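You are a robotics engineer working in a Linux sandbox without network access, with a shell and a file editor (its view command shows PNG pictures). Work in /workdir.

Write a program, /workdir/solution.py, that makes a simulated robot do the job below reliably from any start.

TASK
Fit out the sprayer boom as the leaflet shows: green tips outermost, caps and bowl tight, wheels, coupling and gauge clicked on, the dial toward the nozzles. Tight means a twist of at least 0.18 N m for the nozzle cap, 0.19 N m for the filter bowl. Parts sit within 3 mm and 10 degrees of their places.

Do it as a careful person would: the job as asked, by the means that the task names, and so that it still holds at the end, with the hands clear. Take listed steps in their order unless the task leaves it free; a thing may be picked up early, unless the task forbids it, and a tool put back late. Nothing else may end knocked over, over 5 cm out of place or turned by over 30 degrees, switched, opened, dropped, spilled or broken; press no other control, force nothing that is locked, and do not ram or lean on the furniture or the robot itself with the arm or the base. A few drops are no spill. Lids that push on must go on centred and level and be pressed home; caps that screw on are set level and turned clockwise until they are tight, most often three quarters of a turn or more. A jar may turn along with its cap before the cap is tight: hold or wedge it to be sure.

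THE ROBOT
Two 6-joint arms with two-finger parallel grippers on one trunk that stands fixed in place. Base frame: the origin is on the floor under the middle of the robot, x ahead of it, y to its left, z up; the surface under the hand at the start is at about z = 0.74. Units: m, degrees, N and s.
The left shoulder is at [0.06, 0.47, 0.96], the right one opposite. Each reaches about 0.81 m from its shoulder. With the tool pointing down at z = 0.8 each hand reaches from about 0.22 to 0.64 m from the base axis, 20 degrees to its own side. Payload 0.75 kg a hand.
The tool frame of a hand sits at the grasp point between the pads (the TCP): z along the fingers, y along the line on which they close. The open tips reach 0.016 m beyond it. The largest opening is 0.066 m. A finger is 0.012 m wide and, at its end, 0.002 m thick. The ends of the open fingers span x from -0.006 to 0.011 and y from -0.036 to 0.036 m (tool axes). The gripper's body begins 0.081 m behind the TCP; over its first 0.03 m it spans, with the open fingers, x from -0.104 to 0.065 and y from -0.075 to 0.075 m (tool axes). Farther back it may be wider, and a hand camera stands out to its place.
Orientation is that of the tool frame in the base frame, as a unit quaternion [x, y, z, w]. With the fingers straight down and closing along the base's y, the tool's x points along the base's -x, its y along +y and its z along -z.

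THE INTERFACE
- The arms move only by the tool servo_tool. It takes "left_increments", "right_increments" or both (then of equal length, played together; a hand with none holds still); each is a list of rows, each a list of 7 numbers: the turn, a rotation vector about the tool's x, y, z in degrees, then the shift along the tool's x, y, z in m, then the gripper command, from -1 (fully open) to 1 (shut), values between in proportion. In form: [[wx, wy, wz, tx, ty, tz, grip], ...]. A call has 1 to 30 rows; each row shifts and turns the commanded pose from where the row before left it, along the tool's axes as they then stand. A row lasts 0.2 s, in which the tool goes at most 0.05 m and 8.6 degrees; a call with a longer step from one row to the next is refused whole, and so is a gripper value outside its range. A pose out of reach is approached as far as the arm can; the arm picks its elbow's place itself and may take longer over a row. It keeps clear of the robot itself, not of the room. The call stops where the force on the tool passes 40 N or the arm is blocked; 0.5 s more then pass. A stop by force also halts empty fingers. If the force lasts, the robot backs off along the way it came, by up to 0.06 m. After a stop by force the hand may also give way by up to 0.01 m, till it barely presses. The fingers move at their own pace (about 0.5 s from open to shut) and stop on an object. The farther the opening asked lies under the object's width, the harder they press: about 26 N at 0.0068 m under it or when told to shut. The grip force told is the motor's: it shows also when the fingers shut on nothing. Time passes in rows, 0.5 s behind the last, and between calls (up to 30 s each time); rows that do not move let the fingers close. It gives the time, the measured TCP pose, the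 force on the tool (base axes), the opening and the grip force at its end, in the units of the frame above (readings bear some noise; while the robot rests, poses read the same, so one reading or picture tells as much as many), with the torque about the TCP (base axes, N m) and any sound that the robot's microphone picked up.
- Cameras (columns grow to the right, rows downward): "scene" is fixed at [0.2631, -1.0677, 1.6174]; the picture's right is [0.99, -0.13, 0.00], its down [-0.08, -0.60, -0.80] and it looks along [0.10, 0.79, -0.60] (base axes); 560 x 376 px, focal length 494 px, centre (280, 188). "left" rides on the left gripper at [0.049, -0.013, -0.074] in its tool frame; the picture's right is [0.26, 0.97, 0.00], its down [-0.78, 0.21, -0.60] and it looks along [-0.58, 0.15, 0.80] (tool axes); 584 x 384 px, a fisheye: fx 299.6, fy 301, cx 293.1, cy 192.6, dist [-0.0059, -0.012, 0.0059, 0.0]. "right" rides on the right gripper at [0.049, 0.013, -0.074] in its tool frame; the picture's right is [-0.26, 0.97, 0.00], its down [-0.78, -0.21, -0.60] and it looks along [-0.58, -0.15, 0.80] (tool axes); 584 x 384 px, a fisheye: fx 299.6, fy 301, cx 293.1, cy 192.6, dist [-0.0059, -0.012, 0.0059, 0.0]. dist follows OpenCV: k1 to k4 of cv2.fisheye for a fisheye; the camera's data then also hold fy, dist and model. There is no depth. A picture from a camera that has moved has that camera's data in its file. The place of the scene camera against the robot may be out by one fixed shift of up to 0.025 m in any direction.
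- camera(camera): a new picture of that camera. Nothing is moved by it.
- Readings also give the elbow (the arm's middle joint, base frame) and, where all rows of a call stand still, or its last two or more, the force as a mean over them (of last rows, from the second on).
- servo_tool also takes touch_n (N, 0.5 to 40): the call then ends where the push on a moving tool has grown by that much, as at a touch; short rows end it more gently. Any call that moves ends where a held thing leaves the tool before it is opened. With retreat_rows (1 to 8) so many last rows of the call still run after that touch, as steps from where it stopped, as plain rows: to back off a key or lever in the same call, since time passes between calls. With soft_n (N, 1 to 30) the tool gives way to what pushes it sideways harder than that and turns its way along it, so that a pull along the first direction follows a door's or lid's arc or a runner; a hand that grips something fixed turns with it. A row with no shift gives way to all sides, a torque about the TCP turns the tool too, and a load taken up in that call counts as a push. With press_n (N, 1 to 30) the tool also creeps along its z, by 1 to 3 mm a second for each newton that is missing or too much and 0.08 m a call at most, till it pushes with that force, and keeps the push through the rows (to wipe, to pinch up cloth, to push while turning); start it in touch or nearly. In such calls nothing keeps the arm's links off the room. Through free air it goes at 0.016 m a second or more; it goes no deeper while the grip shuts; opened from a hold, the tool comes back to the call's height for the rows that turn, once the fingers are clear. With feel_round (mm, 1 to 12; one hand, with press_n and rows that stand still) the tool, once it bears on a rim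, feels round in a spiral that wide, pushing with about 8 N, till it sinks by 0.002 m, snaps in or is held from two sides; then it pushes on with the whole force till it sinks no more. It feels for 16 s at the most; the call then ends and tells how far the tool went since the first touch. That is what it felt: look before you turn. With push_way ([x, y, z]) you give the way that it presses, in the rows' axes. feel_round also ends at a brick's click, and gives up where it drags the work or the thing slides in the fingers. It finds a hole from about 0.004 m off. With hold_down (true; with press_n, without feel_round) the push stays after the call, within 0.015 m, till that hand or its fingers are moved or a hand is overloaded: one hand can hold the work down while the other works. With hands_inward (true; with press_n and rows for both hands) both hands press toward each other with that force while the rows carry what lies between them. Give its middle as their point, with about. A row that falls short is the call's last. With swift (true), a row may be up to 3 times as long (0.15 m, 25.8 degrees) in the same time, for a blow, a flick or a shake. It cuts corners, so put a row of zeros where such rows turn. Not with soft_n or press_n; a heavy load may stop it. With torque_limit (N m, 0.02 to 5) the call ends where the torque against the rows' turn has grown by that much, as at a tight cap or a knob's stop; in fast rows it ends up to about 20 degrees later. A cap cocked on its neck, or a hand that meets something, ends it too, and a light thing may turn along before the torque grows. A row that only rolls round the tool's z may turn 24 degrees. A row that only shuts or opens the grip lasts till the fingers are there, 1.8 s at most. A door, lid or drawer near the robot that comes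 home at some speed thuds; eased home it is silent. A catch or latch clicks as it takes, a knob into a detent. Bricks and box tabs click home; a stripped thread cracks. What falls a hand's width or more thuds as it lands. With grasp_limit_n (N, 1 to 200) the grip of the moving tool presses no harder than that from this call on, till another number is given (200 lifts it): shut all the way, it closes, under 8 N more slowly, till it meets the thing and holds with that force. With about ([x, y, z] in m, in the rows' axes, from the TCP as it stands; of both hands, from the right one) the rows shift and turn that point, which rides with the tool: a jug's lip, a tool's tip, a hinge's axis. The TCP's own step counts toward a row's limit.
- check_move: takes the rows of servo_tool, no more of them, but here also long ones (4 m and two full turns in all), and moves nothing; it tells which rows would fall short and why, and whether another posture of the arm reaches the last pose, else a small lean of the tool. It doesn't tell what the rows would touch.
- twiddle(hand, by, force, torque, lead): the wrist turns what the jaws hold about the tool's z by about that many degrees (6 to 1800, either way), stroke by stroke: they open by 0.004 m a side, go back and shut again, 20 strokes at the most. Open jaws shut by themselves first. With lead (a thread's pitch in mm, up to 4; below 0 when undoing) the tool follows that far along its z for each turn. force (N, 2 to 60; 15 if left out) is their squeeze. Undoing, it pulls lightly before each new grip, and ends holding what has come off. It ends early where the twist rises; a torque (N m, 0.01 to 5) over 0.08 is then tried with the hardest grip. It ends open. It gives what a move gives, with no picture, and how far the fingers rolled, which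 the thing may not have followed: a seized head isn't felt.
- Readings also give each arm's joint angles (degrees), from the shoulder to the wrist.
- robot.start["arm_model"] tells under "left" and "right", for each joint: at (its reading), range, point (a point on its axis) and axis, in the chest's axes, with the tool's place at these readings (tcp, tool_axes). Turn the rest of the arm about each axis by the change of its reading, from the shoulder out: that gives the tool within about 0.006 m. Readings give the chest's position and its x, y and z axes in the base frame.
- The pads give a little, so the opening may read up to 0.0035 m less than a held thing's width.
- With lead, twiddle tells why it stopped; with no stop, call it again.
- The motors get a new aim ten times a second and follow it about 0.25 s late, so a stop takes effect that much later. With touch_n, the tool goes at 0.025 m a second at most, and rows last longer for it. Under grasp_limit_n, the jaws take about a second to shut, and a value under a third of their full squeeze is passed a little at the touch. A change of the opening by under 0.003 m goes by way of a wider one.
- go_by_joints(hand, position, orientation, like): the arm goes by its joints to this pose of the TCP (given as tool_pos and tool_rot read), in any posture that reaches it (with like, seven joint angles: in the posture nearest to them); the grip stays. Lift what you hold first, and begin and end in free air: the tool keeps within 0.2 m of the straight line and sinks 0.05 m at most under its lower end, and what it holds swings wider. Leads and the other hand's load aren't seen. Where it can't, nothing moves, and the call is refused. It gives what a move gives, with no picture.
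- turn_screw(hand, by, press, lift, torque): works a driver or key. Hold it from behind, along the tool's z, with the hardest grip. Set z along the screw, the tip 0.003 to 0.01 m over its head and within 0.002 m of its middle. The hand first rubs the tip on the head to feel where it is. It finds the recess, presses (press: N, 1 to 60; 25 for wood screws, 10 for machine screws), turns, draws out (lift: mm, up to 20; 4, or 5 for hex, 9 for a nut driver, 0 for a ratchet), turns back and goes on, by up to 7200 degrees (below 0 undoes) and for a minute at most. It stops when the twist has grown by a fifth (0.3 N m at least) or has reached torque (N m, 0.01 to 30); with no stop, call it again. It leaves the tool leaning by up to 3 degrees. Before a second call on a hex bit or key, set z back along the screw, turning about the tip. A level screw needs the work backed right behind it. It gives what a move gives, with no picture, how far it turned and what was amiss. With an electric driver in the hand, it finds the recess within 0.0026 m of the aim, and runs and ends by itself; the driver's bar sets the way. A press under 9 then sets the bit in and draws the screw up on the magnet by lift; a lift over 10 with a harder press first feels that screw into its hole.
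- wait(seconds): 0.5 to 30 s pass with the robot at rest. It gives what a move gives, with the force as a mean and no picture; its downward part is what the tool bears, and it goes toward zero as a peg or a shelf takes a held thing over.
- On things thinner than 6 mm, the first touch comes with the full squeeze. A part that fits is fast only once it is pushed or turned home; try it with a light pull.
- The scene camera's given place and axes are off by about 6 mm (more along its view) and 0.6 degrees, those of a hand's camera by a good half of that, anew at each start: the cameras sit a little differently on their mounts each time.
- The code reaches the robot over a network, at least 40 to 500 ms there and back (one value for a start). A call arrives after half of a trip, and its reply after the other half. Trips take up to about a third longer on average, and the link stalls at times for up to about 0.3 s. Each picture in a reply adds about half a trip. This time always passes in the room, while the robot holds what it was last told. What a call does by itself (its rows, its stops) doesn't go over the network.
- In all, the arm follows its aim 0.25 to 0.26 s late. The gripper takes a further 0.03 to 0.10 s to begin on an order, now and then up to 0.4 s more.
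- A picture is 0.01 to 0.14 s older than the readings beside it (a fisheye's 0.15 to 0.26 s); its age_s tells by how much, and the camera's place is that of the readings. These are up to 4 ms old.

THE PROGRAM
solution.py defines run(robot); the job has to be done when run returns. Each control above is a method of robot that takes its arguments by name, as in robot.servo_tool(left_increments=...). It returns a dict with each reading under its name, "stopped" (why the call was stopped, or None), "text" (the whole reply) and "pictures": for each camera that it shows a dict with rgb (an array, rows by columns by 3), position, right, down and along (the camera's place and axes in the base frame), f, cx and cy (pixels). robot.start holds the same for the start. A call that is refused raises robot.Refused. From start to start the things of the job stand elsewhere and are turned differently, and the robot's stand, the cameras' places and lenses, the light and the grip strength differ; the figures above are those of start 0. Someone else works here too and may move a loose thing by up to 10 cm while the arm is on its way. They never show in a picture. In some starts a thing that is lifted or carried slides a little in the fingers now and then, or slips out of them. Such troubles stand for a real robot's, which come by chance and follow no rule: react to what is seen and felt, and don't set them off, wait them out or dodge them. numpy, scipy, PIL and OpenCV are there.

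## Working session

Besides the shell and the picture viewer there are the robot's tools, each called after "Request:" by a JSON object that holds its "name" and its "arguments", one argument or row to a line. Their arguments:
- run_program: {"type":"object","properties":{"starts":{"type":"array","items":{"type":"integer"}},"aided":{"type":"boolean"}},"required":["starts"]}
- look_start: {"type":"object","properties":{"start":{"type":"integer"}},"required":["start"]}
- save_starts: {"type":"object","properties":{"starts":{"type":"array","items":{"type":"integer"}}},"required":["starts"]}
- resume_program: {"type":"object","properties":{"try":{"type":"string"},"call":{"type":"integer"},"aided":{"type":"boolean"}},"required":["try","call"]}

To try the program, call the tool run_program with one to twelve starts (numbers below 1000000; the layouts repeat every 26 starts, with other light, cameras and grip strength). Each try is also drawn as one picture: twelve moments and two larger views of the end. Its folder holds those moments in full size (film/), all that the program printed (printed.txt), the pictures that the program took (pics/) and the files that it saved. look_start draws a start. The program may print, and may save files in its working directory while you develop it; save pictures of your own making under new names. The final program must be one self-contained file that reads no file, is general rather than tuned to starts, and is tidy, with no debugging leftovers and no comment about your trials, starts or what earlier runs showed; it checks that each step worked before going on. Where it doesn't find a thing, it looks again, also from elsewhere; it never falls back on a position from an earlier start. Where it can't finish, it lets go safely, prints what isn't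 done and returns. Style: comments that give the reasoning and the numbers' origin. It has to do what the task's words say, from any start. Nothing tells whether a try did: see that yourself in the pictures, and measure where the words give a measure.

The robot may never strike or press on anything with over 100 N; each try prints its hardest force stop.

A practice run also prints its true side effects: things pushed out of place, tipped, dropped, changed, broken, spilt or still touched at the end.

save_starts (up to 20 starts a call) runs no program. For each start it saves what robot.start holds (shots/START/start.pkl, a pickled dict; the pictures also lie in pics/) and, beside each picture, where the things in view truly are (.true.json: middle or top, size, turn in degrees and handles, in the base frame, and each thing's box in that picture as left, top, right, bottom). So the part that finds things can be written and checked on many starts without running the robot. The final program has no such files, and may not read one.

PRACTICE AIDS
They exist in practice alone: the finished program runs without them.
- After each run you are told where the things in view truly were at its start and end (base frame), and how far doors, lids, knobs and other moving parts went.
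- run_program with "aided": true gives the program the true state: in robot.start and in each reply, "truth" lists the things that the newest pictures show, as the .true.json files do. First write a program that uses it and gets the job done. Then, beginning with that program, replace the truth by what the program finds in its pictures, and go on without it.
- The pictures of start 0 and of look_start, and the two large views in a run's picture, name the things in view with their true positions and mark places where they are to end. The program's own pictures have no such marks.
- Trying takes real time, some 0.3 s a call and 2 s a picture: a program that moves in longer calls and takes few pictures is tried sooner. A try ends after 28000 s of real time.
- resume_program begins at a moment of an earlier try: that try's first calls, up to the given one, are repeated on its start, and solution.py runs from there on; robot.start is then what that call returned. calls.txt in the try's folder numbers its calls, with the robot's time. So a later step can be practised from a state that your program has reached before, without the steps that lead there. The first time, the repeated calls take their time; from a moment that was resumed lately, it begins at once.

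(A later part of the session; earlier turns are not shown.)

```bash
cd /workdir && cat src/60_bench.py
```

```text
# ---------------------------------------------------------------- finding the loose things

def looks(rgb):
    """Colours as points whose distance tells how unlike they look; 1 and more is wholly unlike.

    A strong colour keeps its hue through shade and gloss, a grey has only its brightness.
    """
    rgb = np.minimum(rgb, 255)
    chroma = tone(rgb)[..., 1:]
    strength = norm(chroma)[..., None]
    bright = 1.3 * (rgb.mean(-1, keepdims=True) / TABLE[0] - 1)
    return np.concatenate([bright / (1 + 4 * strength ** 2), chroma / np.hypot(strength, 0.7)], -1)


def unlike(a, b):
    return np.minimum(norm(a - b), 1)


class Glance:
    """A view, set against what it should show: the bare bench and a scene of known things."""

    DISC = np.array([p for p in grid(*[np.linspace(-1, 1, 21)] * 2) if norm(p) < 1])

    def __init__(self, view, scene):
        self.view, self.scene = view, scene
        self.depth, self.colour = view.render(scene)
        self.looks = looks(view.rgb)
        self.strange = unlike(self.looks, looks(self.colour))
        self.covered = np.zeros(self.depth.shape, np.uint8)

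    def cover(self, shape, pose):
        """Marks what a known thing explains."""
        if self.view.shows(self.view.project(apply(pose, shape.centre)), -150):
            cv2.fillConvexPoly(self.covered, cv2.convexHull(np.int32(self.view.project(apply(pose, shape.points)))), 1)

    def blobs(self, hue):
        """The middle of each unexplained patch of a hue, or of dark; the largest first."""
        tint, saturation, value = cv2.split(cv2.cvtColor(self.view.rgb, cv2.COLOR_RGB2HSV))
        if hue is None:
            mask, explained = (value < 0.58 * TABLE[0]) & (saturation < 0.4), np.isfinite(self.depth)
        else:
            mask = ((tint - hue[0]) % 360 < hue[1] - hue[0]) & (saturation > 0.22) & (value > 40)
            explained = abs(self.colour[..., 0] - self.colour[..., 2]) > 20
        explained = cv2.dilate(self.covered | explained, np.ones((11, 11)))
        mask = cv2.morphologyEx(np.uint8(mask & (explained == 0)), cv2.MORPH_OPEN, np.ones((3, 3)))
        _, _, stats, middles = cv2.connectedComponentsWithStats(mask)
        areas = stats[:, cv2.CC_STAT_AREA]
        return [middles[i] for i in np.argsort(-areas) if i > 0 and areas[i] > 20]

    def match(self, shape, pose, wander=0):
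        """How well a thing would explain the picture, if shifted over the bench by up to some steps.

        Gives the area explained, that as a share of what it could explain, the share of it in sight, and the pose.
        """
        view, centre = self.view, apply(pose, shape.centre)
        middle, size = view.project(centre), 1.1 * view.focal[0] * shape.radius / norm(centre - view.eye)
        pixels = middle + size * self.DISC
        depth, colour = view.expect(pixels, [(shape, pose)])
        inside = np.isfinite(depth)
        steps = 0.12 * size * grid(*[np.arange(-wander, wander + 1)] * 2)
        pixels, own = pixels[inside] + steps[:, None], looks(colour[inside])
        in_sight = (sample(np.minimum(self.depth, 9), pixels) > depth[inside]) & view.shows(pixels)
        gain = ((sample(self.strange, pixels) - unlike(sample(self.looks, pixels), own)) * in_sight).sum(1)
        best = gain.argmax()
        moved = shift(view.on_level(middle + steps[best], centre[2]) - centre) @ pose
        return (gain[best] * (0.11 * shape.radius) ** 2, gain[best] / (unlike(own, 0) @ in_sight[best] + 1),
                in_sight[best].sum() / max(1, inside.sum()), moved)


class Thing:
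    """A loose thing, where it was last seen."""

    def __init__(self, kind, pose):
        self.kind, self.pose = kind, pose
        self.eyes, self.credit, self.merit, self.doubt = [], 0, 0, np.inf

    @property
    def centre(self):
        return apply(self.pose, self.kind.shape.centre)

    @property
    def solid(self):
        return self.kind.shape, self.pose

    @property
    def standing(self):
        return self.pose[2, 2] > 0.97

    @property
    def sure(self):
        """Seen at the same place from two directions, as no chance likeness would be."""
        ways = unit(np.reshape(self.eyes, (-1, 3)) - self.centre)
        return self.credit > 1 and (ways @ ways.T).min() < np.cos(10 * DEG)

    def contains(self, point):
        point, corners = apply(inv(self.pose), point), self.kind.shape.points
        return ((point > corners.min(0) - 2 * MM) & (point < corners.max(0) + 2 * MM)).all(-1).any()

    def clashes(self, other):
        """Whether the two would fill the same room. Parts may stand in the racks' holes."""
        if self.kind.grips or other.kind.grips:
            return self.contains(other.centre) or other.contains(self.centre)
        return self.contains(0.8 * apply(other.pose, other.kind.shape.points) + 0.2 * other.centre)

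    def seen(self, view, fit):
        self.eyes.append(view.eye)
        self.credit, self.merit = min(self.credit + 1, 4), max(self.merit, fit.merit)
        # A part is best placed by a near view; a rack, of which that shows only a piece, by the fullest.
        doubt = norm(view.eye - self.centre) / (fit.in_sight * fit.share) ** 2 if self.kind.grips else -fit.merit
        if doubt < self.doubt:
            self.pose, self.doubt = fit.pose, doubt


class Bench:
    """What lies about on the bench."""

    KINDS = RACK, BLOCK, STRAINER, GREEN_TIP, RED_TIP, CAP, SCREEN, BOWL, WHEEL, GAUGE, COUPLING
    XS, YS = (-0.23, 0.32), (-0.6, 0.6)     # its top round the boom, as far back as a hand gets
    SIGHT = 0.55                            # beyond this a tip is under 11 px across
    GROUNDS = 0, 10 * MM, RACK.height, BLOCK.height     # the bench, the boom's plate, the racks
    NEARBY = np.array([EX, -EX, EY, -EY]) * 2 * MM

    def __init__(self, boom):
        self.boom, self.things, self.fitted = boom, [], {}     # fitted: the part on each seat
        self.leaflet, self.leaflet_edges = [], 0
        self.letdowns = []      # hand poses at which a grasp came to nothing
        self.bumps = []         # places that looked bare, but where something was in the way

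    def holds(self, points):
        x, y, _ = apply(inv(self.boom.pose), points).T
        return (x > self.XS[0]) & (x < self.XS[1]) & (y > self.YS[0]) & (y < self.YS[1])

    def ground(self, point):
        """The height of what a thing at this point stands on."""
        for thing in self.things:
            if not thing.kind.grips and thing.contains([*point[:2], TABLE_Z]):
                return TABLE_Z + thing.kind.height
        return TABLE_Z + 10 * MM * self.boom.near(point, 0)

    def fixtures(self):
        return [(BOOM, self.boom.pose), *self.leaflet, *(thing.solid for thing in self.fitted.values())]

    def loose(self, but=None):
        return [thing.solid for thing in self.things if thing is not but]

    def find_leaflet(self, view, fingers):
        others, (x, y) = [fingers, *self.fixtures()], self.boom.pose[:2, 3]
        pose = likeliest(LEAFLET, view, others, x + np.arange(0.12, 0.33, 0.01), y + np.arange(-0.3, 0.3, 0.015),
                         np.arange(-20, 21, 5) * DEG)
        belief = spread(0.5 * DEG, 0.5 * DEG, 4 * DEG, 12 * MM, 12 * MM, 2 * MM)
        fit = Fit([(view, others)], LEAFLET, pose, belief, (12, 6, 3))
        if fit.share > 0.5 and fit.count > max(35, self.leaflet_edges):
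            self.leaflet, self.leaflet_edges = [(LEAFLET, fit.pose)], fit.count

    def balance(self, view, fingers):
        """Scales the view's colours so that the bench is TABLE."""
        pixels = grid(np.arange(6, 584, 12.0), np.arange(6, 384, 12.0))
        pixels = pixels[view.shows(pixels) & self.holds(view.on_level(pixels, TABLE_Z))]
        bare = np.isinf(view.expect(pixels, [fingers, *self.fixtures(), *self.loose()])[0])
        if bare.sum() > 10:
            view.rgb = view.rgb * np.float32(TABLE / np.median(sample(view.rgb, pixels[bare]), 0))

    def glance(self, view, fingers):
        self.balance(view, fingers)
        return Glance(view, [fingers, *self.fixtures()])

    def weigh(self, kind, pose, glance, but=None, reaches=(5, 3)):
        """Fits a resting thing to a glance; the fit also tells how well the picture bears it out."""
        tilt = 0.5 * DEG if abs(pose[2, 2]) > 0.99 else 5 * DEG
        belief = spread(tilt, tilt, 20 * DEG, 10 * MM, 10 * MM, 1.2 * MM)
        reaches = reaches if kind.grips else (20, 10, *reaches)     # a large thing's first guess is cruder
        fit = Fit([(glance.view, glance.scene + self.loose(but))], kind.shape, pose, belief, reaches)
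        fit.area, fit.likeness, fit.in_sight, _ = glance.match(kind.shape, fit.pose)
        # A part that is there gives about 0.6 of its edges and 0.5 of its colours, a plain rack 0.75 of its edges.
        fit.good = fit.share > (0.35 if kind.grips else 0.55) and fit.share + fit.likeness > 0.75 and fit.in_sight > 0.4
        fit.kind, fit.merit = kind, fit.area * fit.share
        return fit

    def guesses(self, glance, pixel, kinds, lying):
        """Area explained, kind and pose of the likeliest things, standing or also lying, round a pixel."""
        found = []
        for kind in kinds:
            for rest, height in itertools.product(kind.rests if lying else kind.rests[:1], self.GROUNDS):
                ground = TABLE_Z + height
                place = glance.view.on_level(pixel, ground + apply(rest, kind.shape.centre)[2])
                under = [self.ground(place + step) for step in self.NEARBY] if kind.grips else [TABLE_Z]
                if np.isclose(ground, under).any():
                    matches = [glance.match(kind.shape, upright(*place[:2], yaw, ground) @ rest, 4)
                               for yaw in kind.yaws(rest, 22 * DEG)]
                    found += [(area, kind, pose) for area, likeness, _, pose
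                              in sorted(matches, key=lambda match: -match[0])[:2] if likeness > 0.15]
        found.sort(key=lambda guess: -guess[0])
        return [guess for guess in found[:8] if guess[0] > 0.6 * found[0][0]]

    def examine(self, thing, aslant, close):
        """Tells from two glances how a thing rests, and places it by the close one; forgets it if it is gone.

        From one side alone, a lying part can have the outline of a standing one.
        """
        verdicts = []
        for _, kind, pose in self.guesses(aslant, aslant.view.project(thing.centre), [thing.kind], True):
            first = self.weigh(kind, pose, aslant, thing)
            second = max((self.weigh(kind, start, close, thing, (8, 5, 3)) for start in
                          (first.pose, close.match(kind.shape, first.pose, round(60 * MM / kind.shape.radius))[3])),
                         key=lambda fit: fit.share + fit.likeness)
            note('      guess', round(np.arccos(first.pose[2, 2]) / DEG), round((first.pose[2, 3] - TABLE_Z) / MM), [(round(f.area * 1e6), round(f.share, 2), round(f.likeness, 2)) for f in (first, second)], (second.pose - first.pose)[:3, 3] / MM, round(norm(rotvec(second.pose @ inv(first.pose))) / DEG))  #D
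            if second.good or first.good and second.share > (0.25 if second.likeness > 0.1 else 0.33):
                apart = norm(apply(first.pose, kind.shape.centre) - apply(second.pose, kind.shape.centre))
                bent = angle_between(first.pose[:3, 2], second.pose[:3, 2])
                likely = 1 + 0.08 * (pose[2, 2] > 0.99) - (apart / (25 * MM)) ** 2 - (bent / (45 * DEG)) ** 2
                verdicts.append(((first.area + second.area) * (first.share + second.share) ** 0.3 * likely, second))
        if verdicts:
            fit = max(verdicts, key=lambda verdict: verdict[0])[1]
            spin = rotvec(inv(thing.pose) @ fit.pose)[2]    # of the turns that look alike, keep the nearest
            fit.pose, thing.doubt = fit.pose @ frame(yaw_matrix(wrap(spin, thing.kind.period or 1e-6) - spin)), np.inf
            thing.seen(close.view, fit)
        else:
            self.things.remove(thing)

    def seated(self, seat, glances):
        """The pose at which some glances show a part on its seat, or None.

        A seat centres its part, so it takes two glances, and a clearly better fit, to show that one sits askew.
        """
        shape, home = seat.kind.shape, seat.pose(self.boom.pose)
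        poses = [raised(home, height) @ frame(yaw_matrix(yaw))
                 for height in np.arange(0, seat.depth + 3 * MM, 3 * MM) for yaw in seat.kind.yaws(home, 15 * DEG)]
        poses.sort(key=lambda pose: -sum(glance.match(shape, pose)[0] for glance in glances))
        best = 0, None
        for pose, (play, credit) in itertools.product(poses[:4], ((0.5 * MM, 1.1), (3 * MM, 1))[:len(glances)]):
            fit = Fit([(glance.view, glance.scene + self.loose()) for glance in glances], shape, pose,
                      spread(*[play / (25 * MM)] * 2, 9 * DEG, play, play, 4 * MM), (10, 5, 3))
            area, likeness = np.mean([glance.match(shape, fit.pose)[:2] for glance in glances], 0)
            note('      seated', round(fit.share, 2), round(likeness, 2), round(area * 1e6), (inv(home) @ fit.pose)[:3, 3] / MM, rotvec(inv(home) @ fit.pose) / DEG)  #D
            if fit.share > 0.27 and fit.share + likeness > 0.6 and credit * area * fit.share > best[0]:
                best = credit * area * fit.share, fit.pose
        return best[1]

    def notice(self, glance, lost=(), but=None):
        """Confirms or doubts the known things that a glance should show, and adds new ones.

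        If some kinds are lost, it looks only for those, and also for ones that have fallen over.
        """
        view = glance.view
        for thing in self.things:
            pixel, distance = view.project(thing.centre), norm(thing.centre - view.eye)
            if thing is not but and distance < self.SIGHT and view.shows(pixel):
                _, likeness, in_sight, pose = glance.match(*thing.solid, 3)
                fit = self.weigh(thing.kind, pose, glance, thing) if likeness > 0.15 else None
                if fit and fit.good:
                    thing.seen(view, fit)
                elif (likeness < 0.15 and glance.match(*thing.solid)[2] > 0.8
                      and view.expect(pixel[None], self.loose(thing))[0][0] > distance):
                    thing.credit -= 1
            if thing.kind.grips or not lost:
                glance.cover(*thing.solid)
        things = sorted((thing for thing in self.things if thing.credit > 0), key=lambda thing: thing is not but)
        self.things = [thing for i, thing in enumerate(things)      # two guesses may have closed in on one thing
                       if all(norm(other.centre - thing.centre) > 6 * MM for other in things[:i])]
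        kinds = lost or self.KINDS
        for hue in dict.fromkeys(kind.hue for kind in kinds):
            for pixel in glance.blobs(hue):
                place = view.on_level(pixel, TABLE_Z + 30 * MM)
                column, row = pixel.round().astype(int)
                if (self.holds(place) and not glance.covered[row, column]
                        and norm(place - view.eye) < min(self.SIGHT, glance.depth[row, column] + 15 * MM)):
                    guesses = self.guesses(glance, pixel, [kind for kind in kinds if kind.hue == hue], bool(lost))
                    fits = [fit for _, kind, pose in guesses for fit in [self.weigh(kind, pose, glance)] if fit.good]
                    if fits:
                        self._add(max(fits, key=lambda fit: fit.merit), glance)

    def _add(self, fit, glance):
        """Two things cannot share a place: the one that explains more of a picture stays.

        What is sure gives way only to a part of another kind.
        """
        new = Thing(fit.kind, fit.pose)
        new.seen(glance.view, fit)
        rivals = [old for old in self.things if old.clashes(new)]
        stays = any(old.merit >= new.merit or old.sure and (old.kind is new.kind or not new.kind.grips)
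                    for old in rivals)
        if self.holds(new.centre) and not stays:
            self.things = [old for old in self.things if old not in rivals] + [new]
            glance.cover(*new.solid)
```

```bash
cd /workdir && sed -n 1,330p src/80_job.py
```

```text
# ---------------------------------------------------------------- handling a part

class Hold:
    """A part in a hand."""

    FORCE = 30      # N; naming a force also makes the jaws shut gently

    def __init__(self, crew, arm, thing, grasp):
        self.crew, self.arm, self.thing, self.kind, self.grasp = crew, arm, thing, thing.kind, grasp
        self.in_hand, self.width, self.carried = inv(arm.hand) @ thing.pose, grasp.width, False
        self.pinch = UP * apply(grasp.pose, -4 * MM * UP)[2]    # the point of its axis between the pads

    @property
    def pose(self):
        return self.arm.hand @ self.in_hand

    @property
    def points(self):
        return apply(self.in_hand, self.kind.shape.points)

    def hand_for(self, pose):
        return pose @ inv(self.in_hand)

    def height_over(self, pose):
        return (self.pose - pose)[2, 3]

    def cost_at(self, pose, relief):
        """What speaks against letting the part go at a pose. The last 3 mm it can drop."""
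        return pose_cost(self.arm, relief, self.hand_for(raised(pose, 3 * MM)), hand_skin(self.grasp.opening))

    def state(self, tag, end):  #D
        arm = self.arm  #D
        note('    ' + tag, 'foot', (self.pose - end)[:3, 3] / MM, 'goal', (arm.goal @ self.in_hand - end)[2, 3] / MM, 'F', arm.reply[arm.side + '_contact_force'], 'w', arm.width / MM)  #D
  #D
    def grip(self):
        if self.width and not self.thing.standing:      # feel first: a hard grip on a rim would shoot the part away
            self.arm.set_opening(0, grasp_limit_n=4)
            note('    feel', self.arm.width / MM, self.arm.reply[self.arm.side + '_grip_force'])  #D
            self.check()
        self.arm.set_opening(0, grasp_limit_n=self.FORCE)
        note('    shut', self.arm.width / MM, self.arm.reply[self.arm.side + '_grip_force'], 'pinch', apply(self.in_hand, self.pinch) / MM)  #D
        self.width = self.width or max(self.arm.width, 9 * MM)      # a rescue is content with any hold
        self.check()

    def check(self):
        """The pads give, so the opening reads up to 3.5 mm under the part's width."""
        if not -4.5 * MM < self.arm.width - self.width < 3 * MM:
            raise Trouble(f"the {self.kind.name} is not in the hand as it should be")

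    def lift(self, height):
        self.carried = True
        self.arm.go(raised(self.arm.hand, height), 6 * MM, rest=1)
        self.look()

    def loosen(self):
        self.arm.relax()
        self.arm.set_opening(max(self.grasp.opening, self.arm.width + 4 * MM))
        self.carried = False

    def release(self):
        self.loosen()
        hand = self.arm.hand
        self.arm.go(raised(hand, max(30 * MM, (self.crew.over(hand) - hand)[2, 3])), 7 * MM)

    def push(self, pose, height):
        """Sends the part to a height over a pose, and tells by how much it stays above that."""
        self.arm.go(self.hand_for(raised(pose, height)), 2 * MM, free=False)
        self.state('push', pose)  #D
        self.check()
        return self.height_over(pose) - height

    def bear(self, pose, force, spiral=0.0):
        """Presses the part down where it rests, and maybe slides it round in a spiral that widens to a radius."""
        hand = self.hand_for(raised(pose, self.height_over(pose)))
        shares = np.linspace(0.25, 1, 24 * (spiral > 0))
        circling = [shift(yaw_matrix(8 * np.pi * share)[:, 0] * share * spiral) @ hand for share in shares]
        self.arm.follow(circling + [hand], free=False, push=force)
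        self.state('stir' if spiral else 'bear %d' % force, pose)  #D
        self.check()

    def look(self, trust=1.2):
        """Measures how the part sits between the fingers.

        A far slide is believed only if it explains the picture better by the factor trust, as shade can mimic one.
        """
        self.check()
        arm, shape, pinch, axis = self.arm, self.kind.shape, apply(self.in_hand, self.pinch), self.in_hand[:3, 2]
        if abs(axis[1]) > 0.3:      # pinched askew, just to be laid elsewhere
            return
        glance = self.crew.glance(arm, [(shape, self.pose)])
        # The pads centre the part and square it up; it can only slide between them, pivot in the pinch and roll.
        hand = arm.hand
        pose = hand @ shift(-EY * pinch[1]) @ turn_about(pinch, swing(axis, axis * [1, 0, 1])) @ self.in_hand
        axes = np.kron(np.eye(2), hand[:3, :3].T)
        axes[:3, :3] = np.cross(hand[:3, 1], pose[:3, 2]), hand[:3, 1], pose[:3, 2]
        roll = (6 if self.kind.period else 0.1) * DEG       # a round part's does not show, and must not drift
        belief = axes.T @ spread(2 * DEG, 4 * DEG, roll, 1.5 * MM, 0.5 * MM, 1.5 * MM) @ axes

        def fitted(start):
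            return Fit([(glance.view, glance.scene)], shape, start, belief, (12, 6, 3), self.pinch)

        def merit(fit):
            distance = norm(apply(fit.pose, shape.centre) - glance.view.eye)
            return max(0, glance.match(shape, fit.pose)[0]) / distance ** 2 * fit.share ** 0.3

        fit, pivot = fitted(pose), apply(hand, pinch)
        slid = max((fitted(turn_about(pivot, rot(hand[:3, 1] * turn * DEG)) @ pose @ shift(-UP * drop * MM))
                    for turn, drop in ((0, 5), (0, 10), (18, 2), (-18, 2), (40, 2), (-40, 2))), key=merit)
        note('      slid?', round(fit.share, 2), round(slid.share, 2), round(merit(slid) / (merit(fit) + 1e-9), 2))  #D
        if merit(slid) > trust * merit(fit) and slid.share > fit.share:
            fit = fitted(slid.pose)
        new = inv(hand) @ fit.pose  #D
        note('    held', round(fit.share, 2), 'w', arm.width / MM, 'pinch', apply(new, self.pinch) / MM, 'dfoot', (new - self.in_hand)[:3, 3] / MM, 'drot', rotvec(new @ inv(self.in_hand)) / DEG, true(apply(fit.pose, shape.centre)))  #D
        keep(glance.view, Thing(self.kind, fit.pose))  #D
        if fit.share < 0.17:
            raise Trouble(f"the picture does not show how the {self.kind.name} is held")
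        self.in_hand = inv(hand) @ fit.pose


class Screwing:
    """Screws a held part down, stroke by stroke. Turns count clockwise from how it was set on.

    The hand often has to lean, so it circles the thread's axis instead of rolling about its own.
    """

    WIDE = 52 * MM      # an opening that clears the bowl and a cap's wings
    STEP = 12 * DEG     # a seated thread gains 0.03 N m a degree, so no step can strip it
    FREE, TIGHT = 0.1, 0.21     # N m: the most that a running thread shows, and a little over the task's twist

    def __init__(self, hold, seat, end):
        self.hold, self.arm, self.relief = hold, hold.arm, hold.crew.relief()
        self.pose, self.midway = raised(end, hold.height_over(end)), raised(end, seat.proud / 2)
        self.hand_turn, self.turned = 0.0, 0.0
        self.friction = []      # torques read while nothing resisted: the joints' own friction

    def hand_at(self, turn):
        return self.hold.hand_for(self.pose @ frame(yaw_matrix(-turn)))

    def room(self, sense):
        """The turn up to which the arm and the boom let the hand go, clockwise (1) or back (-1)."""
        hands = [self.hand_at(sense * turn * DEG) for turn in range(6, 121, 6)]
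        costs = np.array([pose_cost(self.arm, self.relief, hand, hand_skin(self.WIDE), 5 * MM) for hand in hands])
        return sense * 6 * DEG * np.cumprod(costs < min(21, costs[:4].max() + 1.5)).sum()

    def turn_to(self, turn, step, **options):
        turns = np.linspace(self.hand_turn, turn, int(abs(turn - self.hand_turn) / step) + 2)[1:]
        self.hand_turn = turn
        return self.arm.follow([self.hand_at(turn) for turn in turns], **options)

    def stroke(self):
        """Turns in steps, lightly pressed so that the thread takes, until it resists; gives the highest twist.

        Pads that slip walk off the part sideways, which also ends the stroke.
        """
        way, place, twists = self.room(1) - self.hand_turn, self.hold.pose[:3, 3], [0.0]
        count = max(2, int(np.ceil(way / self.STEP)))
        for _ in range(count):
            moved = self.turn_to(self.hand_turn + way / count, 5 * DEG, free=False, push=4)
            torque = self.arm.torque_about(self.pose[:3, 3])
            twists.append(torque - np.median(self.friction[-5:] or [torque]))
            if twists[-1] < self.FREE:
                self.friction.append(torque)
                self.turned += way / count
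            note('    step', round(self.hand_turn / DEG), round(self.turned / DEG), 'twist', twists[-1], 'T', torque, self.arm.reply[self.arm.side + '_wrist_torque'][2], 'F', self.arm.force, 'w', self.arm.width / MM, 'drift', (self.hold.pose[:3, 3] - place) / MM)  #D
            if (not moved or twists[-1] > self.TIGHT or min(twists[-2:]) > self.FREE
                    or norm(level(self.hold.pose[:3, 3] - place)) > 4.5 * MM):
                break
        return max(twists[-2:])

    def regrip(self):
        """Opens, swings back and grips again: a cap clear of its wings or, if that leaves no stroke, on their ends."""
        hold, arm = self.hold, self.arm
        arm.relax()
        arm.set_opening(self.WIDE)
        if hold.kind is CAP or self.turned > 900 * DEG: arm.look(); note('    yaw', round((rotvec(self.pose)[2] - self.turned) / DEG), true(apply(self.pose, hold.kind.shape.centre)))  #D
        self.pose, hold.in_hand, hold.width = self.midway, inv(hold.grasp.pose), hold.grasp.width
        starts = np.arange(self.room(-1), self.room(1) - 14 * DEG, 3 * DEG)
        if hold.kind is CAP:
            wings = self.pose[:3, :3] @ yaw_matrix(-self.turned)[:, 0]
            along = np.array([abs(self.hand_at(turn)[:3, 1] @ wings) for turn in starts])
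            between, on_ends = starts[along < np.sin(38 * DEG)], starts[along > np.cos(6 * DEG)]
            starts, hold.width = (between, hold.width) if len(between) else (on_ends, np.ptp(CAP.shape.points[:, 0]))
        if len(starts) == 0:
            raise Trouble(f"there is no room to turn the {hold.kind.name}")
        self.turn_to(starts[0] - 4 * DEG, 7 * DEG)
        self.turn_to(starts[0], 5 * DEG)
        self.friction = self.friction[-2:] + [arm.torque_about(self.pose[:3, 3])]
        note('    regrip', round(starts[0] / DEG), 'friction', np.array(self.friction))  #D
        if norm((arm.hand - self.hand_at(starts[0]))[:3, 3]) > 2 * MM:
            arm.settle(self.hand_at(starts[0]), 2 * MM)
        hold.grip()

    def tighten(self, limit):
        """Goes on until the part has withstood the twist in two grips in a row; gives up at a limit of turn."""
        withstood = 0
        for _ in range(45):
            before = self.turned
            tight = self.stroke() > self.TIGHT
            withstood = tight + withstood * (self.turned - before < 1.5 * self.STEP)
            if withstood == 2 or self.turned > limit:
                break
            self.regrip()
        return withstood > 0


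class Job(Crew):
    """Works through the leaflet."""

    TRIES = 7       # for a seat; a part that is moved or slips costs one or two

    def __init__(self, robot):
        super().__init__(robot)
        self.hold, self.last_seen, self.tried = None, None, []
        self.done, self.disturbed, self.doubted = set(), set(), set()       # disturbed: worked on since it was seen
        self.fast = dict.fromkeys(SEATS, False)     # as far as feel and sound tell
        self.tries, self.turned = dict.fromkeys(SEATS, 0), dict.fromkeys(SEATS, 0.0)

    # --- getting a part

    def choose(self, seat):
        """The handiest part for a seat. If one has been moved or dropped, it is looked for first."""
        kind = seat.kind
        needed = sum(other.kind is kind and other not in self.bench.fitted for other in SEATS)
        distances = 0 * self.spots[:, 0] if self.last_seen is None else norm(level(self.spots - self.last_seen))
        self.search(0.04 + np.exp(-(distances / 0.13) ** 2), lambda: len(self.stock(kind)) >= needed, [kind])
        things = self.stock(kind) or [thing for thing in self.bench.things if thing.kind is kind]
        if not things:
            self.tries[seat] += 2
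            raise Trouble(f"no {kind.name} is to be seen")
        return min(things, key=lambda thing: Planner(self.arms, self.bench, thing, seat).direct.cost)

    def inspect(self, arm, thing, hand=None):
        """Looks at a part and its neighbours from the side, then from over the planned grip or from another side."""
        self.last_seen, over = thing.centre, arm.hand if hand is None else self.over(hand)
        self.stand_back(arm, thing.centre, over)
        aslant = self.glance(arm)
        if hand is None:
            self.stand_back(arm, thing.centre, arm.hand)
        else:
            self.travel(arm, over)
        close = self.glance(arm)
        before = thing.pose  #D
        self.bench.examine(thing, aslant, close)
        note('    moved', (thing.pose - before)[:3, 3] / MM, rotvec(thing.pose @ inv(before)) / DEG, 'tilt', round(angle_between(thing.pose[:3, 2], UP) / DEG), true(thing.centre))  #D
        keep(aslant.view, thing); keep(close.view, thing)  #D
        for glance in aslant, close:
            self.bench.notice(glance, but=thing)
        if thing not in self.bench.things:
            raise Trouble(f"the {thing.kind.name} is no longer where it was")

    def approach(self, thing, seat, plan=Planner.best):
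        """Plans a part's next move and takes the hand over it; plans anew if the close look differs."""
        for again in range(4):
            planner = Planner(self.arms, self.bench, thing, seat)
            move = plan(planner)
            if move.cost == np.inf:
                if again:
                    raise Trouble(f"no hand gets at the {thing.kind.name}")
                self.inspect(min(self.arms, key=lambda arm: norm(arm.shoulder - thing.centre)), thing)
                continue
            before, points = planner.start @ move.grasp.pose, hand_skin(move.grasp.opening)
            planned, self.tried = pose_cost(move.arm, planner.relief, before, points), [before]
            note('  pick', thing.kind.name, thing.centre, move.arm.side, 'direct' if move is planner.direct else 'rescue' if move.end is None else 'relay %d' % (angle_between(move.end[:3, 2], UP) / DEG), round(move.cost, 1), 'pitch', round(angle_between(move.grasp.pose[:3, 2], -UP) / DEG), 'lean', round(angle_between(before[:3, 2], -UP) / DEG), 'open', move.grasp.opening / MM)  #D
            centre = thing.centre
            self.inspect(move.arm, thing, before)
            hand = thing.pose @ move.grasp.pose
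            apart, bent = norm(level((hand - before)[:3, 3])), norm(rotvec(hand @ inv(before)))
            cost = pose_cost(move.arm, self.relief(thing), raised(hand, max(0, (before - hand)[2, 3])), points)
            if move.end is not None and apart < 10 * MM and bent < 15 * DEG and cost < min(planned + 4, 10):
                return move, move is planner.direct
            # In a tight spot the pictures' own scatter changes the verdict, so a plan stands if they differ no more.
            if norm(thing.centre - centre) < (2 if again else 0.7) * MM and bent < 8 * DEG:
                grasp = move.grasp._replace(pose=inv(thing.pose) @ shift(level(thing.centre - centre) / 2) @ before)
                return move._replace(grasp=grasp), move is planner.direct
        raise Trouble(f"the pictures disagree on how the {thing.kind.name} rests")

    def take(self, arm, thing, grasp):
        """Comes down on a part and grips it. The aim is corrected above its neighbours, above itself and at the end."""
        hand, arm.opening = thing.pose @ grasp.pose, grasp.opening
        over_part = apply(thing.pose, thing.kind.shape.points)[:, 2].max() - hand[2, 3] + 8 * MM
        over_others = self.relief(thing).rise(apply(hand, hand_skin(grasp.opening)), 6 * MM) + 4 * MM
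        if over_others > over_part:
            arm.settle(raised(hand, over_others), np.array([1.2, 1.2, 2.5]) * MM)
        arm.settle(raised(hand, over_part), 2 * MM)
        arm.settle(hand, np.array([2 if thing.standing else 1.2, 1.2, 1.5]) * MM)
        self.hold = Hold(self, arm, thing, grasp)
        self.hold.grip()

    def pick_up(self, thing, move):
        self.take(move.arm, thing, move.grasp)
        self.bench.things.remove(thing)
        self.hold.lift(25 * MM)

    def hemmed_in(self):
        """The parts on the boom's plate that would be hard to get at once the boom fills up."""
        relief = Relief(self.bench.fixtures() + [(seat.kind.shape, seat.pose(self.boom.pose))
                                                 for seat in SEATS if seat.joint == LOOSE])
        return [thing for thing in self.bench.things if thing.kind.grips and self.boom.near(thing.centre, 15 * MM)
                and all(Choices(arm, relief, thing.kind, thing.pose).costs.min() > 3 for arm in self.arms)]

    def lay_aside(self, thing):
        seat = next(seat for seat in SEATS if seat.kind is thing.kind)
        self.pick_up(thing, self.approach(thing, seat, Planner.rescue)[0])
        self.put_away()

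    def fetch(self, seat):
        """Gets a part into a hand that can take it to the seat; gives the pose in which it is to end there."""
        thing = self.choose(seat)
        for _ in range(Planner.STAGES + 2):
            move, direct = self.approach(thing, seat)
            self.pick_up(thing, move)
            if direct:
                return move.end
            if move.end is None:
                self.put_away()
            else:
                self.lower(self.carry(move.end, 15 * MM))
        raise Trouble(f"the {thing.kind.name} does not stay as it is set down")

    def carry(self, pose, height, any_spin=True, proud=0.0):
        """Takes the held part to a height over a pose, and sees whether it has slid on the way.

        Gives that pose, turned about the upright if a slide calls for it. proud: how far above it the hand will let go.
        """
        hold, relief = self.hold, self.relief()
        for tolerated in np.array([6, 8, 12]) * DEG:
            spins = np.arange(-180, 180, 12) * DEG if any_spin else np.zeros(1)
            poses = [turn_about(apply(pose, hold.kind.shape.centre), yaw_matrix(spin)) @ pose for spin in spins]
```

```bash
cd /workdir && sed -n 331,574p src/80_job.py; cat runs/021_start17632/printed.txt
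```

```text
            costs = [hold.cost_at(raised(pose, proud), relief) for pose in poses] + abs(spins) / (12 * DEG)
            if costs.min() == np.inf:
                break
            pose = poses[costs.argmin()]
            hand = hold.hand_for(raised(pose, height))
            self.travel(hold.arm, hand, hold.points)
            hold.look()
            slide = norm(rotvec(hold.hand_for(pose) @ inv(hand)))
            if slide < tolerated and hold.cost_at(raised(pose, proud), relief) < np.inf:
                return pose
        raise Trouble(f"the {hold.kind.name} has slid too far in the fingers")

    def lower(self, pose):
        """Lowers the part until the bench holds it back, and lets go.

        In free air the hand's lag stays under 1.5 mm, and the force under 2.5 N.
        """
        hold = self.hold
        try:
            hold.arm.settle(raised(hold.hand_for(pose), 5 * MM), 2 * MM)
        except Trouble:
            self.bench.bumps = self.bench.bumps[-1:] + [pose[:3, 3]]
            raise
        for depth in (1, 3, 5, 7):
            if hold.push(pose, -depth * MM) / (1.5 * MM) + hold.arm.force[2] / 2.5 > 2:
                break
        hold.thing.pose = pose
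        self.bench.things.append(hold.thing)
        self.let_go()

    def put_away(self):
        """Lays the held part on a free spot: as it rested before if the hand can do that, else as it hangs."""
        hold, relief = self.hold, self.relief()
        spots = free_spots(self.bench, relief, lambda place: norm(place - hold.pose[:3, 3])
                           + 3 * abs(norm(place - hold.arm.shoulder) - 0.52), 6)
        for turn in hold.thing.pose[:3, :3], hold.pose[:3, :3]:
            rest = hold.kind.laid(turn)
            poses = [upright(*spot[:2], yaw) @ rest for spot in spots for yaw in np.arange(0, 360, 20) * DEG]
            costs = [hold.cost_at(pose, relief) + 3 * norm(level((pose - hold.pose)[:3, 3])) for pose in poses]
            if min(costs) < np.inf:
                pose, hold.width = poses[np.argmin(costs)], hold.arm.width
                self.travel(hold.arm, hold.hand_for(raised(pose, 20 * MM)), hold.points)
                with contextlib.suppress(Trouble):
                    hold.look()
                if hold.cost_at(pose, relief) < np.inf:
                    return self.lower(pose)
        raise Trouble(f"there is no place to lay the {hold.kind.name}")

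    def let_go(self):
        self.last_seen = self.hold.pose[:3, 3]
        self.hold.release()
        self.hold = None

    # --- fitting it

    def slide_on(self, seat, end):
        """Lowers the part in short steps, feeling round where it catches; tells whether it went on."""
        hold, stirs = self.hold, 4
        while hold.height_over(end) > seat.proud + Seat.SLACK:
            held_back = hold.push(end, max(hold.height_over(end) - 8 * MM, seat.proud - 2 * MM))
            if held_back > 4 * MM and hold.height_over(end) > seat.proud + Seat.SLACK:
                if stirs == 0:
                    return False
                before = hold.height_over(end)
                hold.bear(end, 5, 3 * MM)
                stirs = stirs - 1 if hold.height_over(end) < before - 1 * MM else 0
        return True

    def insert(self, seat, end):
        """Sets the part over its seat by a picture that shows both, and lowers it; if it catches, looks again."""
        hold, headroom = self.hold, (25 if seat.kind is CAP else 10) * MM     # a cap has the tip to clear
        for _ in range(4):
            self.disturbed.add(seat)
            end = self.carry(end, seat.depth + headroom, seat.any_spin, seat.proud)
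            for height in (6 * MM, 3 * MM):
                hold.arm.go(hold.hand_for(raised(end, seat.depth + height)), 2.5 * MM)
                hold.state('over', end)  #D
            went_on = self.slide_on(seat, end)
            if went_on and (seat.kind is not CAP or self.tip_shows(*seat.under)):
                hold.carried = False
                return end
            hold.arm.go(raised(hold.arm.hand, seat.depth + 8 * MM - hold.height_over(end)), 3 * MM, rest=1)
            if went_on:
                raise Trouble(f"no tip shows through the {seat.name}")
            hold.look(trust=1.03)
        raise Trouble(f"the {seat.name} does not go on")

    def tip_shows(self, seat):
        """Whether a tip, which has lain loose for a while, pokes through the held cap. It is doubted only once.

        Its likeness is over 0.05 if it is there, and about -0.4 if it is not.
        """
        hold, view = self.hold, self.view(self.hold.arm, [(CAP.shape, self.hold.pose)])
        glance = Glance(view, [hold.arm.fingers(view), (BOOM, self.boom.pose), (CAP.shape, hold.pose)])
        note('    tip shows', glance.match(seat.kind.shape, seat.pose(self.boom.pose), 2)[1:3])  #D
        if seat in self.doubted or glance.match(seat.kind.shape, seat.pose(self.boom.pose), 2)[1] > -0.15:
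            return True
        self.doubted.add(seat)
        return False

    def retake(self, seat):
        """Grips a part that is on its seat but not home; one that sits askew or spins freely is set on anew."""
        thing = self.bench.fitted.pop(seat)
        self.disturbed.add(seat)
        move = Planner(self.arms, self.bench, thing, seat).in_place()
        self.tried = [thing.pose @ move.grasp.pose]
        if move.cost == np.inf:
            raise Trouble(f"no hand gets at the {seat.name}")
        self.bench.fitted[seat], move.arm.opening = thing, FULL_OPENING
        self.travel(move.arm, self.over(thing.pose @ move.grasp.pose))
        self.view(move.arm)
        del self.bench.fitted[seat]
        self.take(move.arm, thing, move.grasp)
        on_thread, spinning = self.turned[seat] > 60 * DEG, self.turned[seat] > seat.thread
        if (on_thread or seat.has(self.boom.pose, thing.pose, seat.proud)) and not spinning:
            return frame(swing(thing.pose[:3, 2], UP) @ thing.pose[:3, :3], seat.pose(self.boom.pose)[:3, 3])
        self.hold.lift(seat.depth + 8 * MM)
        self.turned[seat] = 0.0
        return self.insert(seat, move.end)

    def click(self, end):
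        """Presses harder and harder, until the catch is heard or the fingers slide down the part.

        The wheels and the gauge take about 9 N, the coupling 20 N.
        """
        for force in range(6, 33, 3):
            if self.hold.arm.latched or self.hold.height_over(end) < -10 * MM:
                break
            self.hold.bear(end, force, 1.2 * MM * (force == 27))
        self.hold.loosen()

    def screw(self, seat, end):
        screwing = Screwing(self.hold, seat, end)
        try:
            if self.turned[seat]:       # it may be tight already, so the friction has to be read in the air
                screwing.regrip()
            return screwing.tighten(seat.thread - self.turned[seat])
        finally:
            self.turned[seat] += screwing.turned

    def attempt(self, seat):
        """One try at a seat, with a new part or with the one that is on it."""
        for arm in self.arms:
            arm.latched = self.fast[seat] and seat in self.bench.fitted     # a catch is heard only once
        self.fast[seat] = False
        self.doubted.discard(seat)
        if seat in self.bench.fitted:
            end = self.retake(seat)
        else:
            end, self.turned[seat] = self.insert(seat, self.fetch(seat)), 0.0
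        if seat.joint == CLICKED:
            self.click(end)
        else:
            self.fast[seat] = seat.joint == LOOSE or self.screw(seat, end)
        self.let_go()

    def review(self, seat):
        """Looks how a seat's part sits: from one side, and unless it is plainly home, from a second."""
        arm, shape, home, glances = self.away[0], seat.kind.shape, seat.pose(self.boom.pose), []
        for _ in range(2):
            self.bench.fitted[seat] = Thing(seat.kind, raised(home, seat.proud))     # to be kept clear of
            self.stand_back(arm, apply(home, UP * max(seat.kind.height - 10 * MM, shape.centre[2])), arm.hand)
            del self.bench.fitted[seat]
            glances.append(self.glance(arm, [(shape, home)]))
            pose = self.bench.seated(seat, glances)
            at_home = pose is not None and seat.has(self.boom.pose, pose, 0)
            if at_home:
                break
        note('  REVIEW', seat.name, len(glances), 'none' if pose is None else ((inv(home) @ pose)[:3, 3] / MM, round(angle_between(pose[:3, 2], UP) / DEG)), 'home', at_home, 'fast', self.fast[seat], arm.latched, true(apply(home, shape.centre)))  #D
        if pose is not None: keep(glances[-1].view, Thing(seat.kind, pose))  #D
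        self.disturbed.discard(seat)
        self.done.discard(seat)
        if seat.joint == CLICKED:       # a catch may still take, or let go, as the fingers leave
            self.fast[seat] = arm.latched
        if pose is None:
            self.disturbed.update(seat.under)
            return
        if at_home:
            pose = frame(swing(pose[:3, 2], UP) @ pose[:3, :3], home[:3, 3])
            if self.fast[seat]:
                self.done.add(seat)
        self.bench.fitted[seat] = Thing(seat.kind, pose)

    def tidy_up(self):
        """Frees the hand after a step that went wrong, and looks at the seats that have been worked on."""
        for tries_left in range(5, -1, -1):
            try:
                if self.hold and self.hold.carried and self.hold.arm.width > 4 * MM and tries_left > 2:
                    self.put_away()
                if self.hold:
                    self.let_go()
                while self.disturbed:
                    self.review(max(self.disturbed, key=SEATS.index))
                return
            except Trouble as trouble:
                note('TROUBLE in tidy_up', trouble)  #D
                if tries_left == 0:
                    raise trouble

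    def try_to(self, step, subject):
        self.tried = []
        try:
            step(subject)
        except Trouble as trouble:
            note('TROUBLE', trouble)  #D
            print(f"Setback: {trouble}.")
            self.bench.letdowns += self.tried
        self.tidy_up()

    def fit_out(self):
        """Takes the seats in the leaflet's order, and tries each until it is seen to be done.

        Parts that lie between the pipes are laid aside first, while there is most room and nothing to knock off.
        """
        for _ in range(5):
            for thing in self.hemmed_in()[:1]:
                self.try_to(self.lay_aside, thing)
        while True:
            ready = [seat for seat in SEATS if seat not in self.done and self.tries[seat] < self.TRIES
                     and all(other in self.bench.fitted for other in seat.under)]
            if not ready:
                return
            self.tries[ready[0]] += 1
            note('SEAT', ready[0].name, self.tries[ready[0]], 't', self.away[0].reply['time_s'])  #D
            self.try_to(self.attempt, ready[0])


def run(robot):
    job = Job(robot)
    failures = Trouble, robot.Refused, ValueError       # the last where a fit or a plan has nothing to go on
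    try:
        job.survey()
        note('surveyed', time.process_time(), job.boom.pose[:2, 3], [(t.kind.name, (apply(inv(job.boom.pose), t.centre)[:2] / MM).round().tolist()) for t in job.bench.things if not t.kind.grips])  #D
        job.fit_out()
    except failures as trouble:
        note(traceback.format_exc())  #D
        print(f"Cannot go on: {trouble}.")
        with contextlib.suppress(*failures):
            job.tidy_up()
    for arm in job.away:
        with contextlib.suppress(*failures):
            job.park(arm)
    undone = [seat.name for seat in SEATS if seat not in job.done]
    print("Not done: " + "; ".join(undone) + "." if undone else "The boom is fitted out.")
Setback: no hand gets at the valve wheel.
Setback: no hand gets at the valve wheel.
Setback: no hand gets at the valve wheel.
Setback: no hand gets at the valve wheel.
Setback: no hand gets at the valve wheel.
Setback: the right hand has met something.
Setback: no red tip is to be seen.
Setback: no red tip is to be seen.
Setback: no red tip is to be seen.
Setback: the gauge is no longer where it was.
Not done: red tip at -50 mm along the boom; cap at -50 mm along the boom.
```

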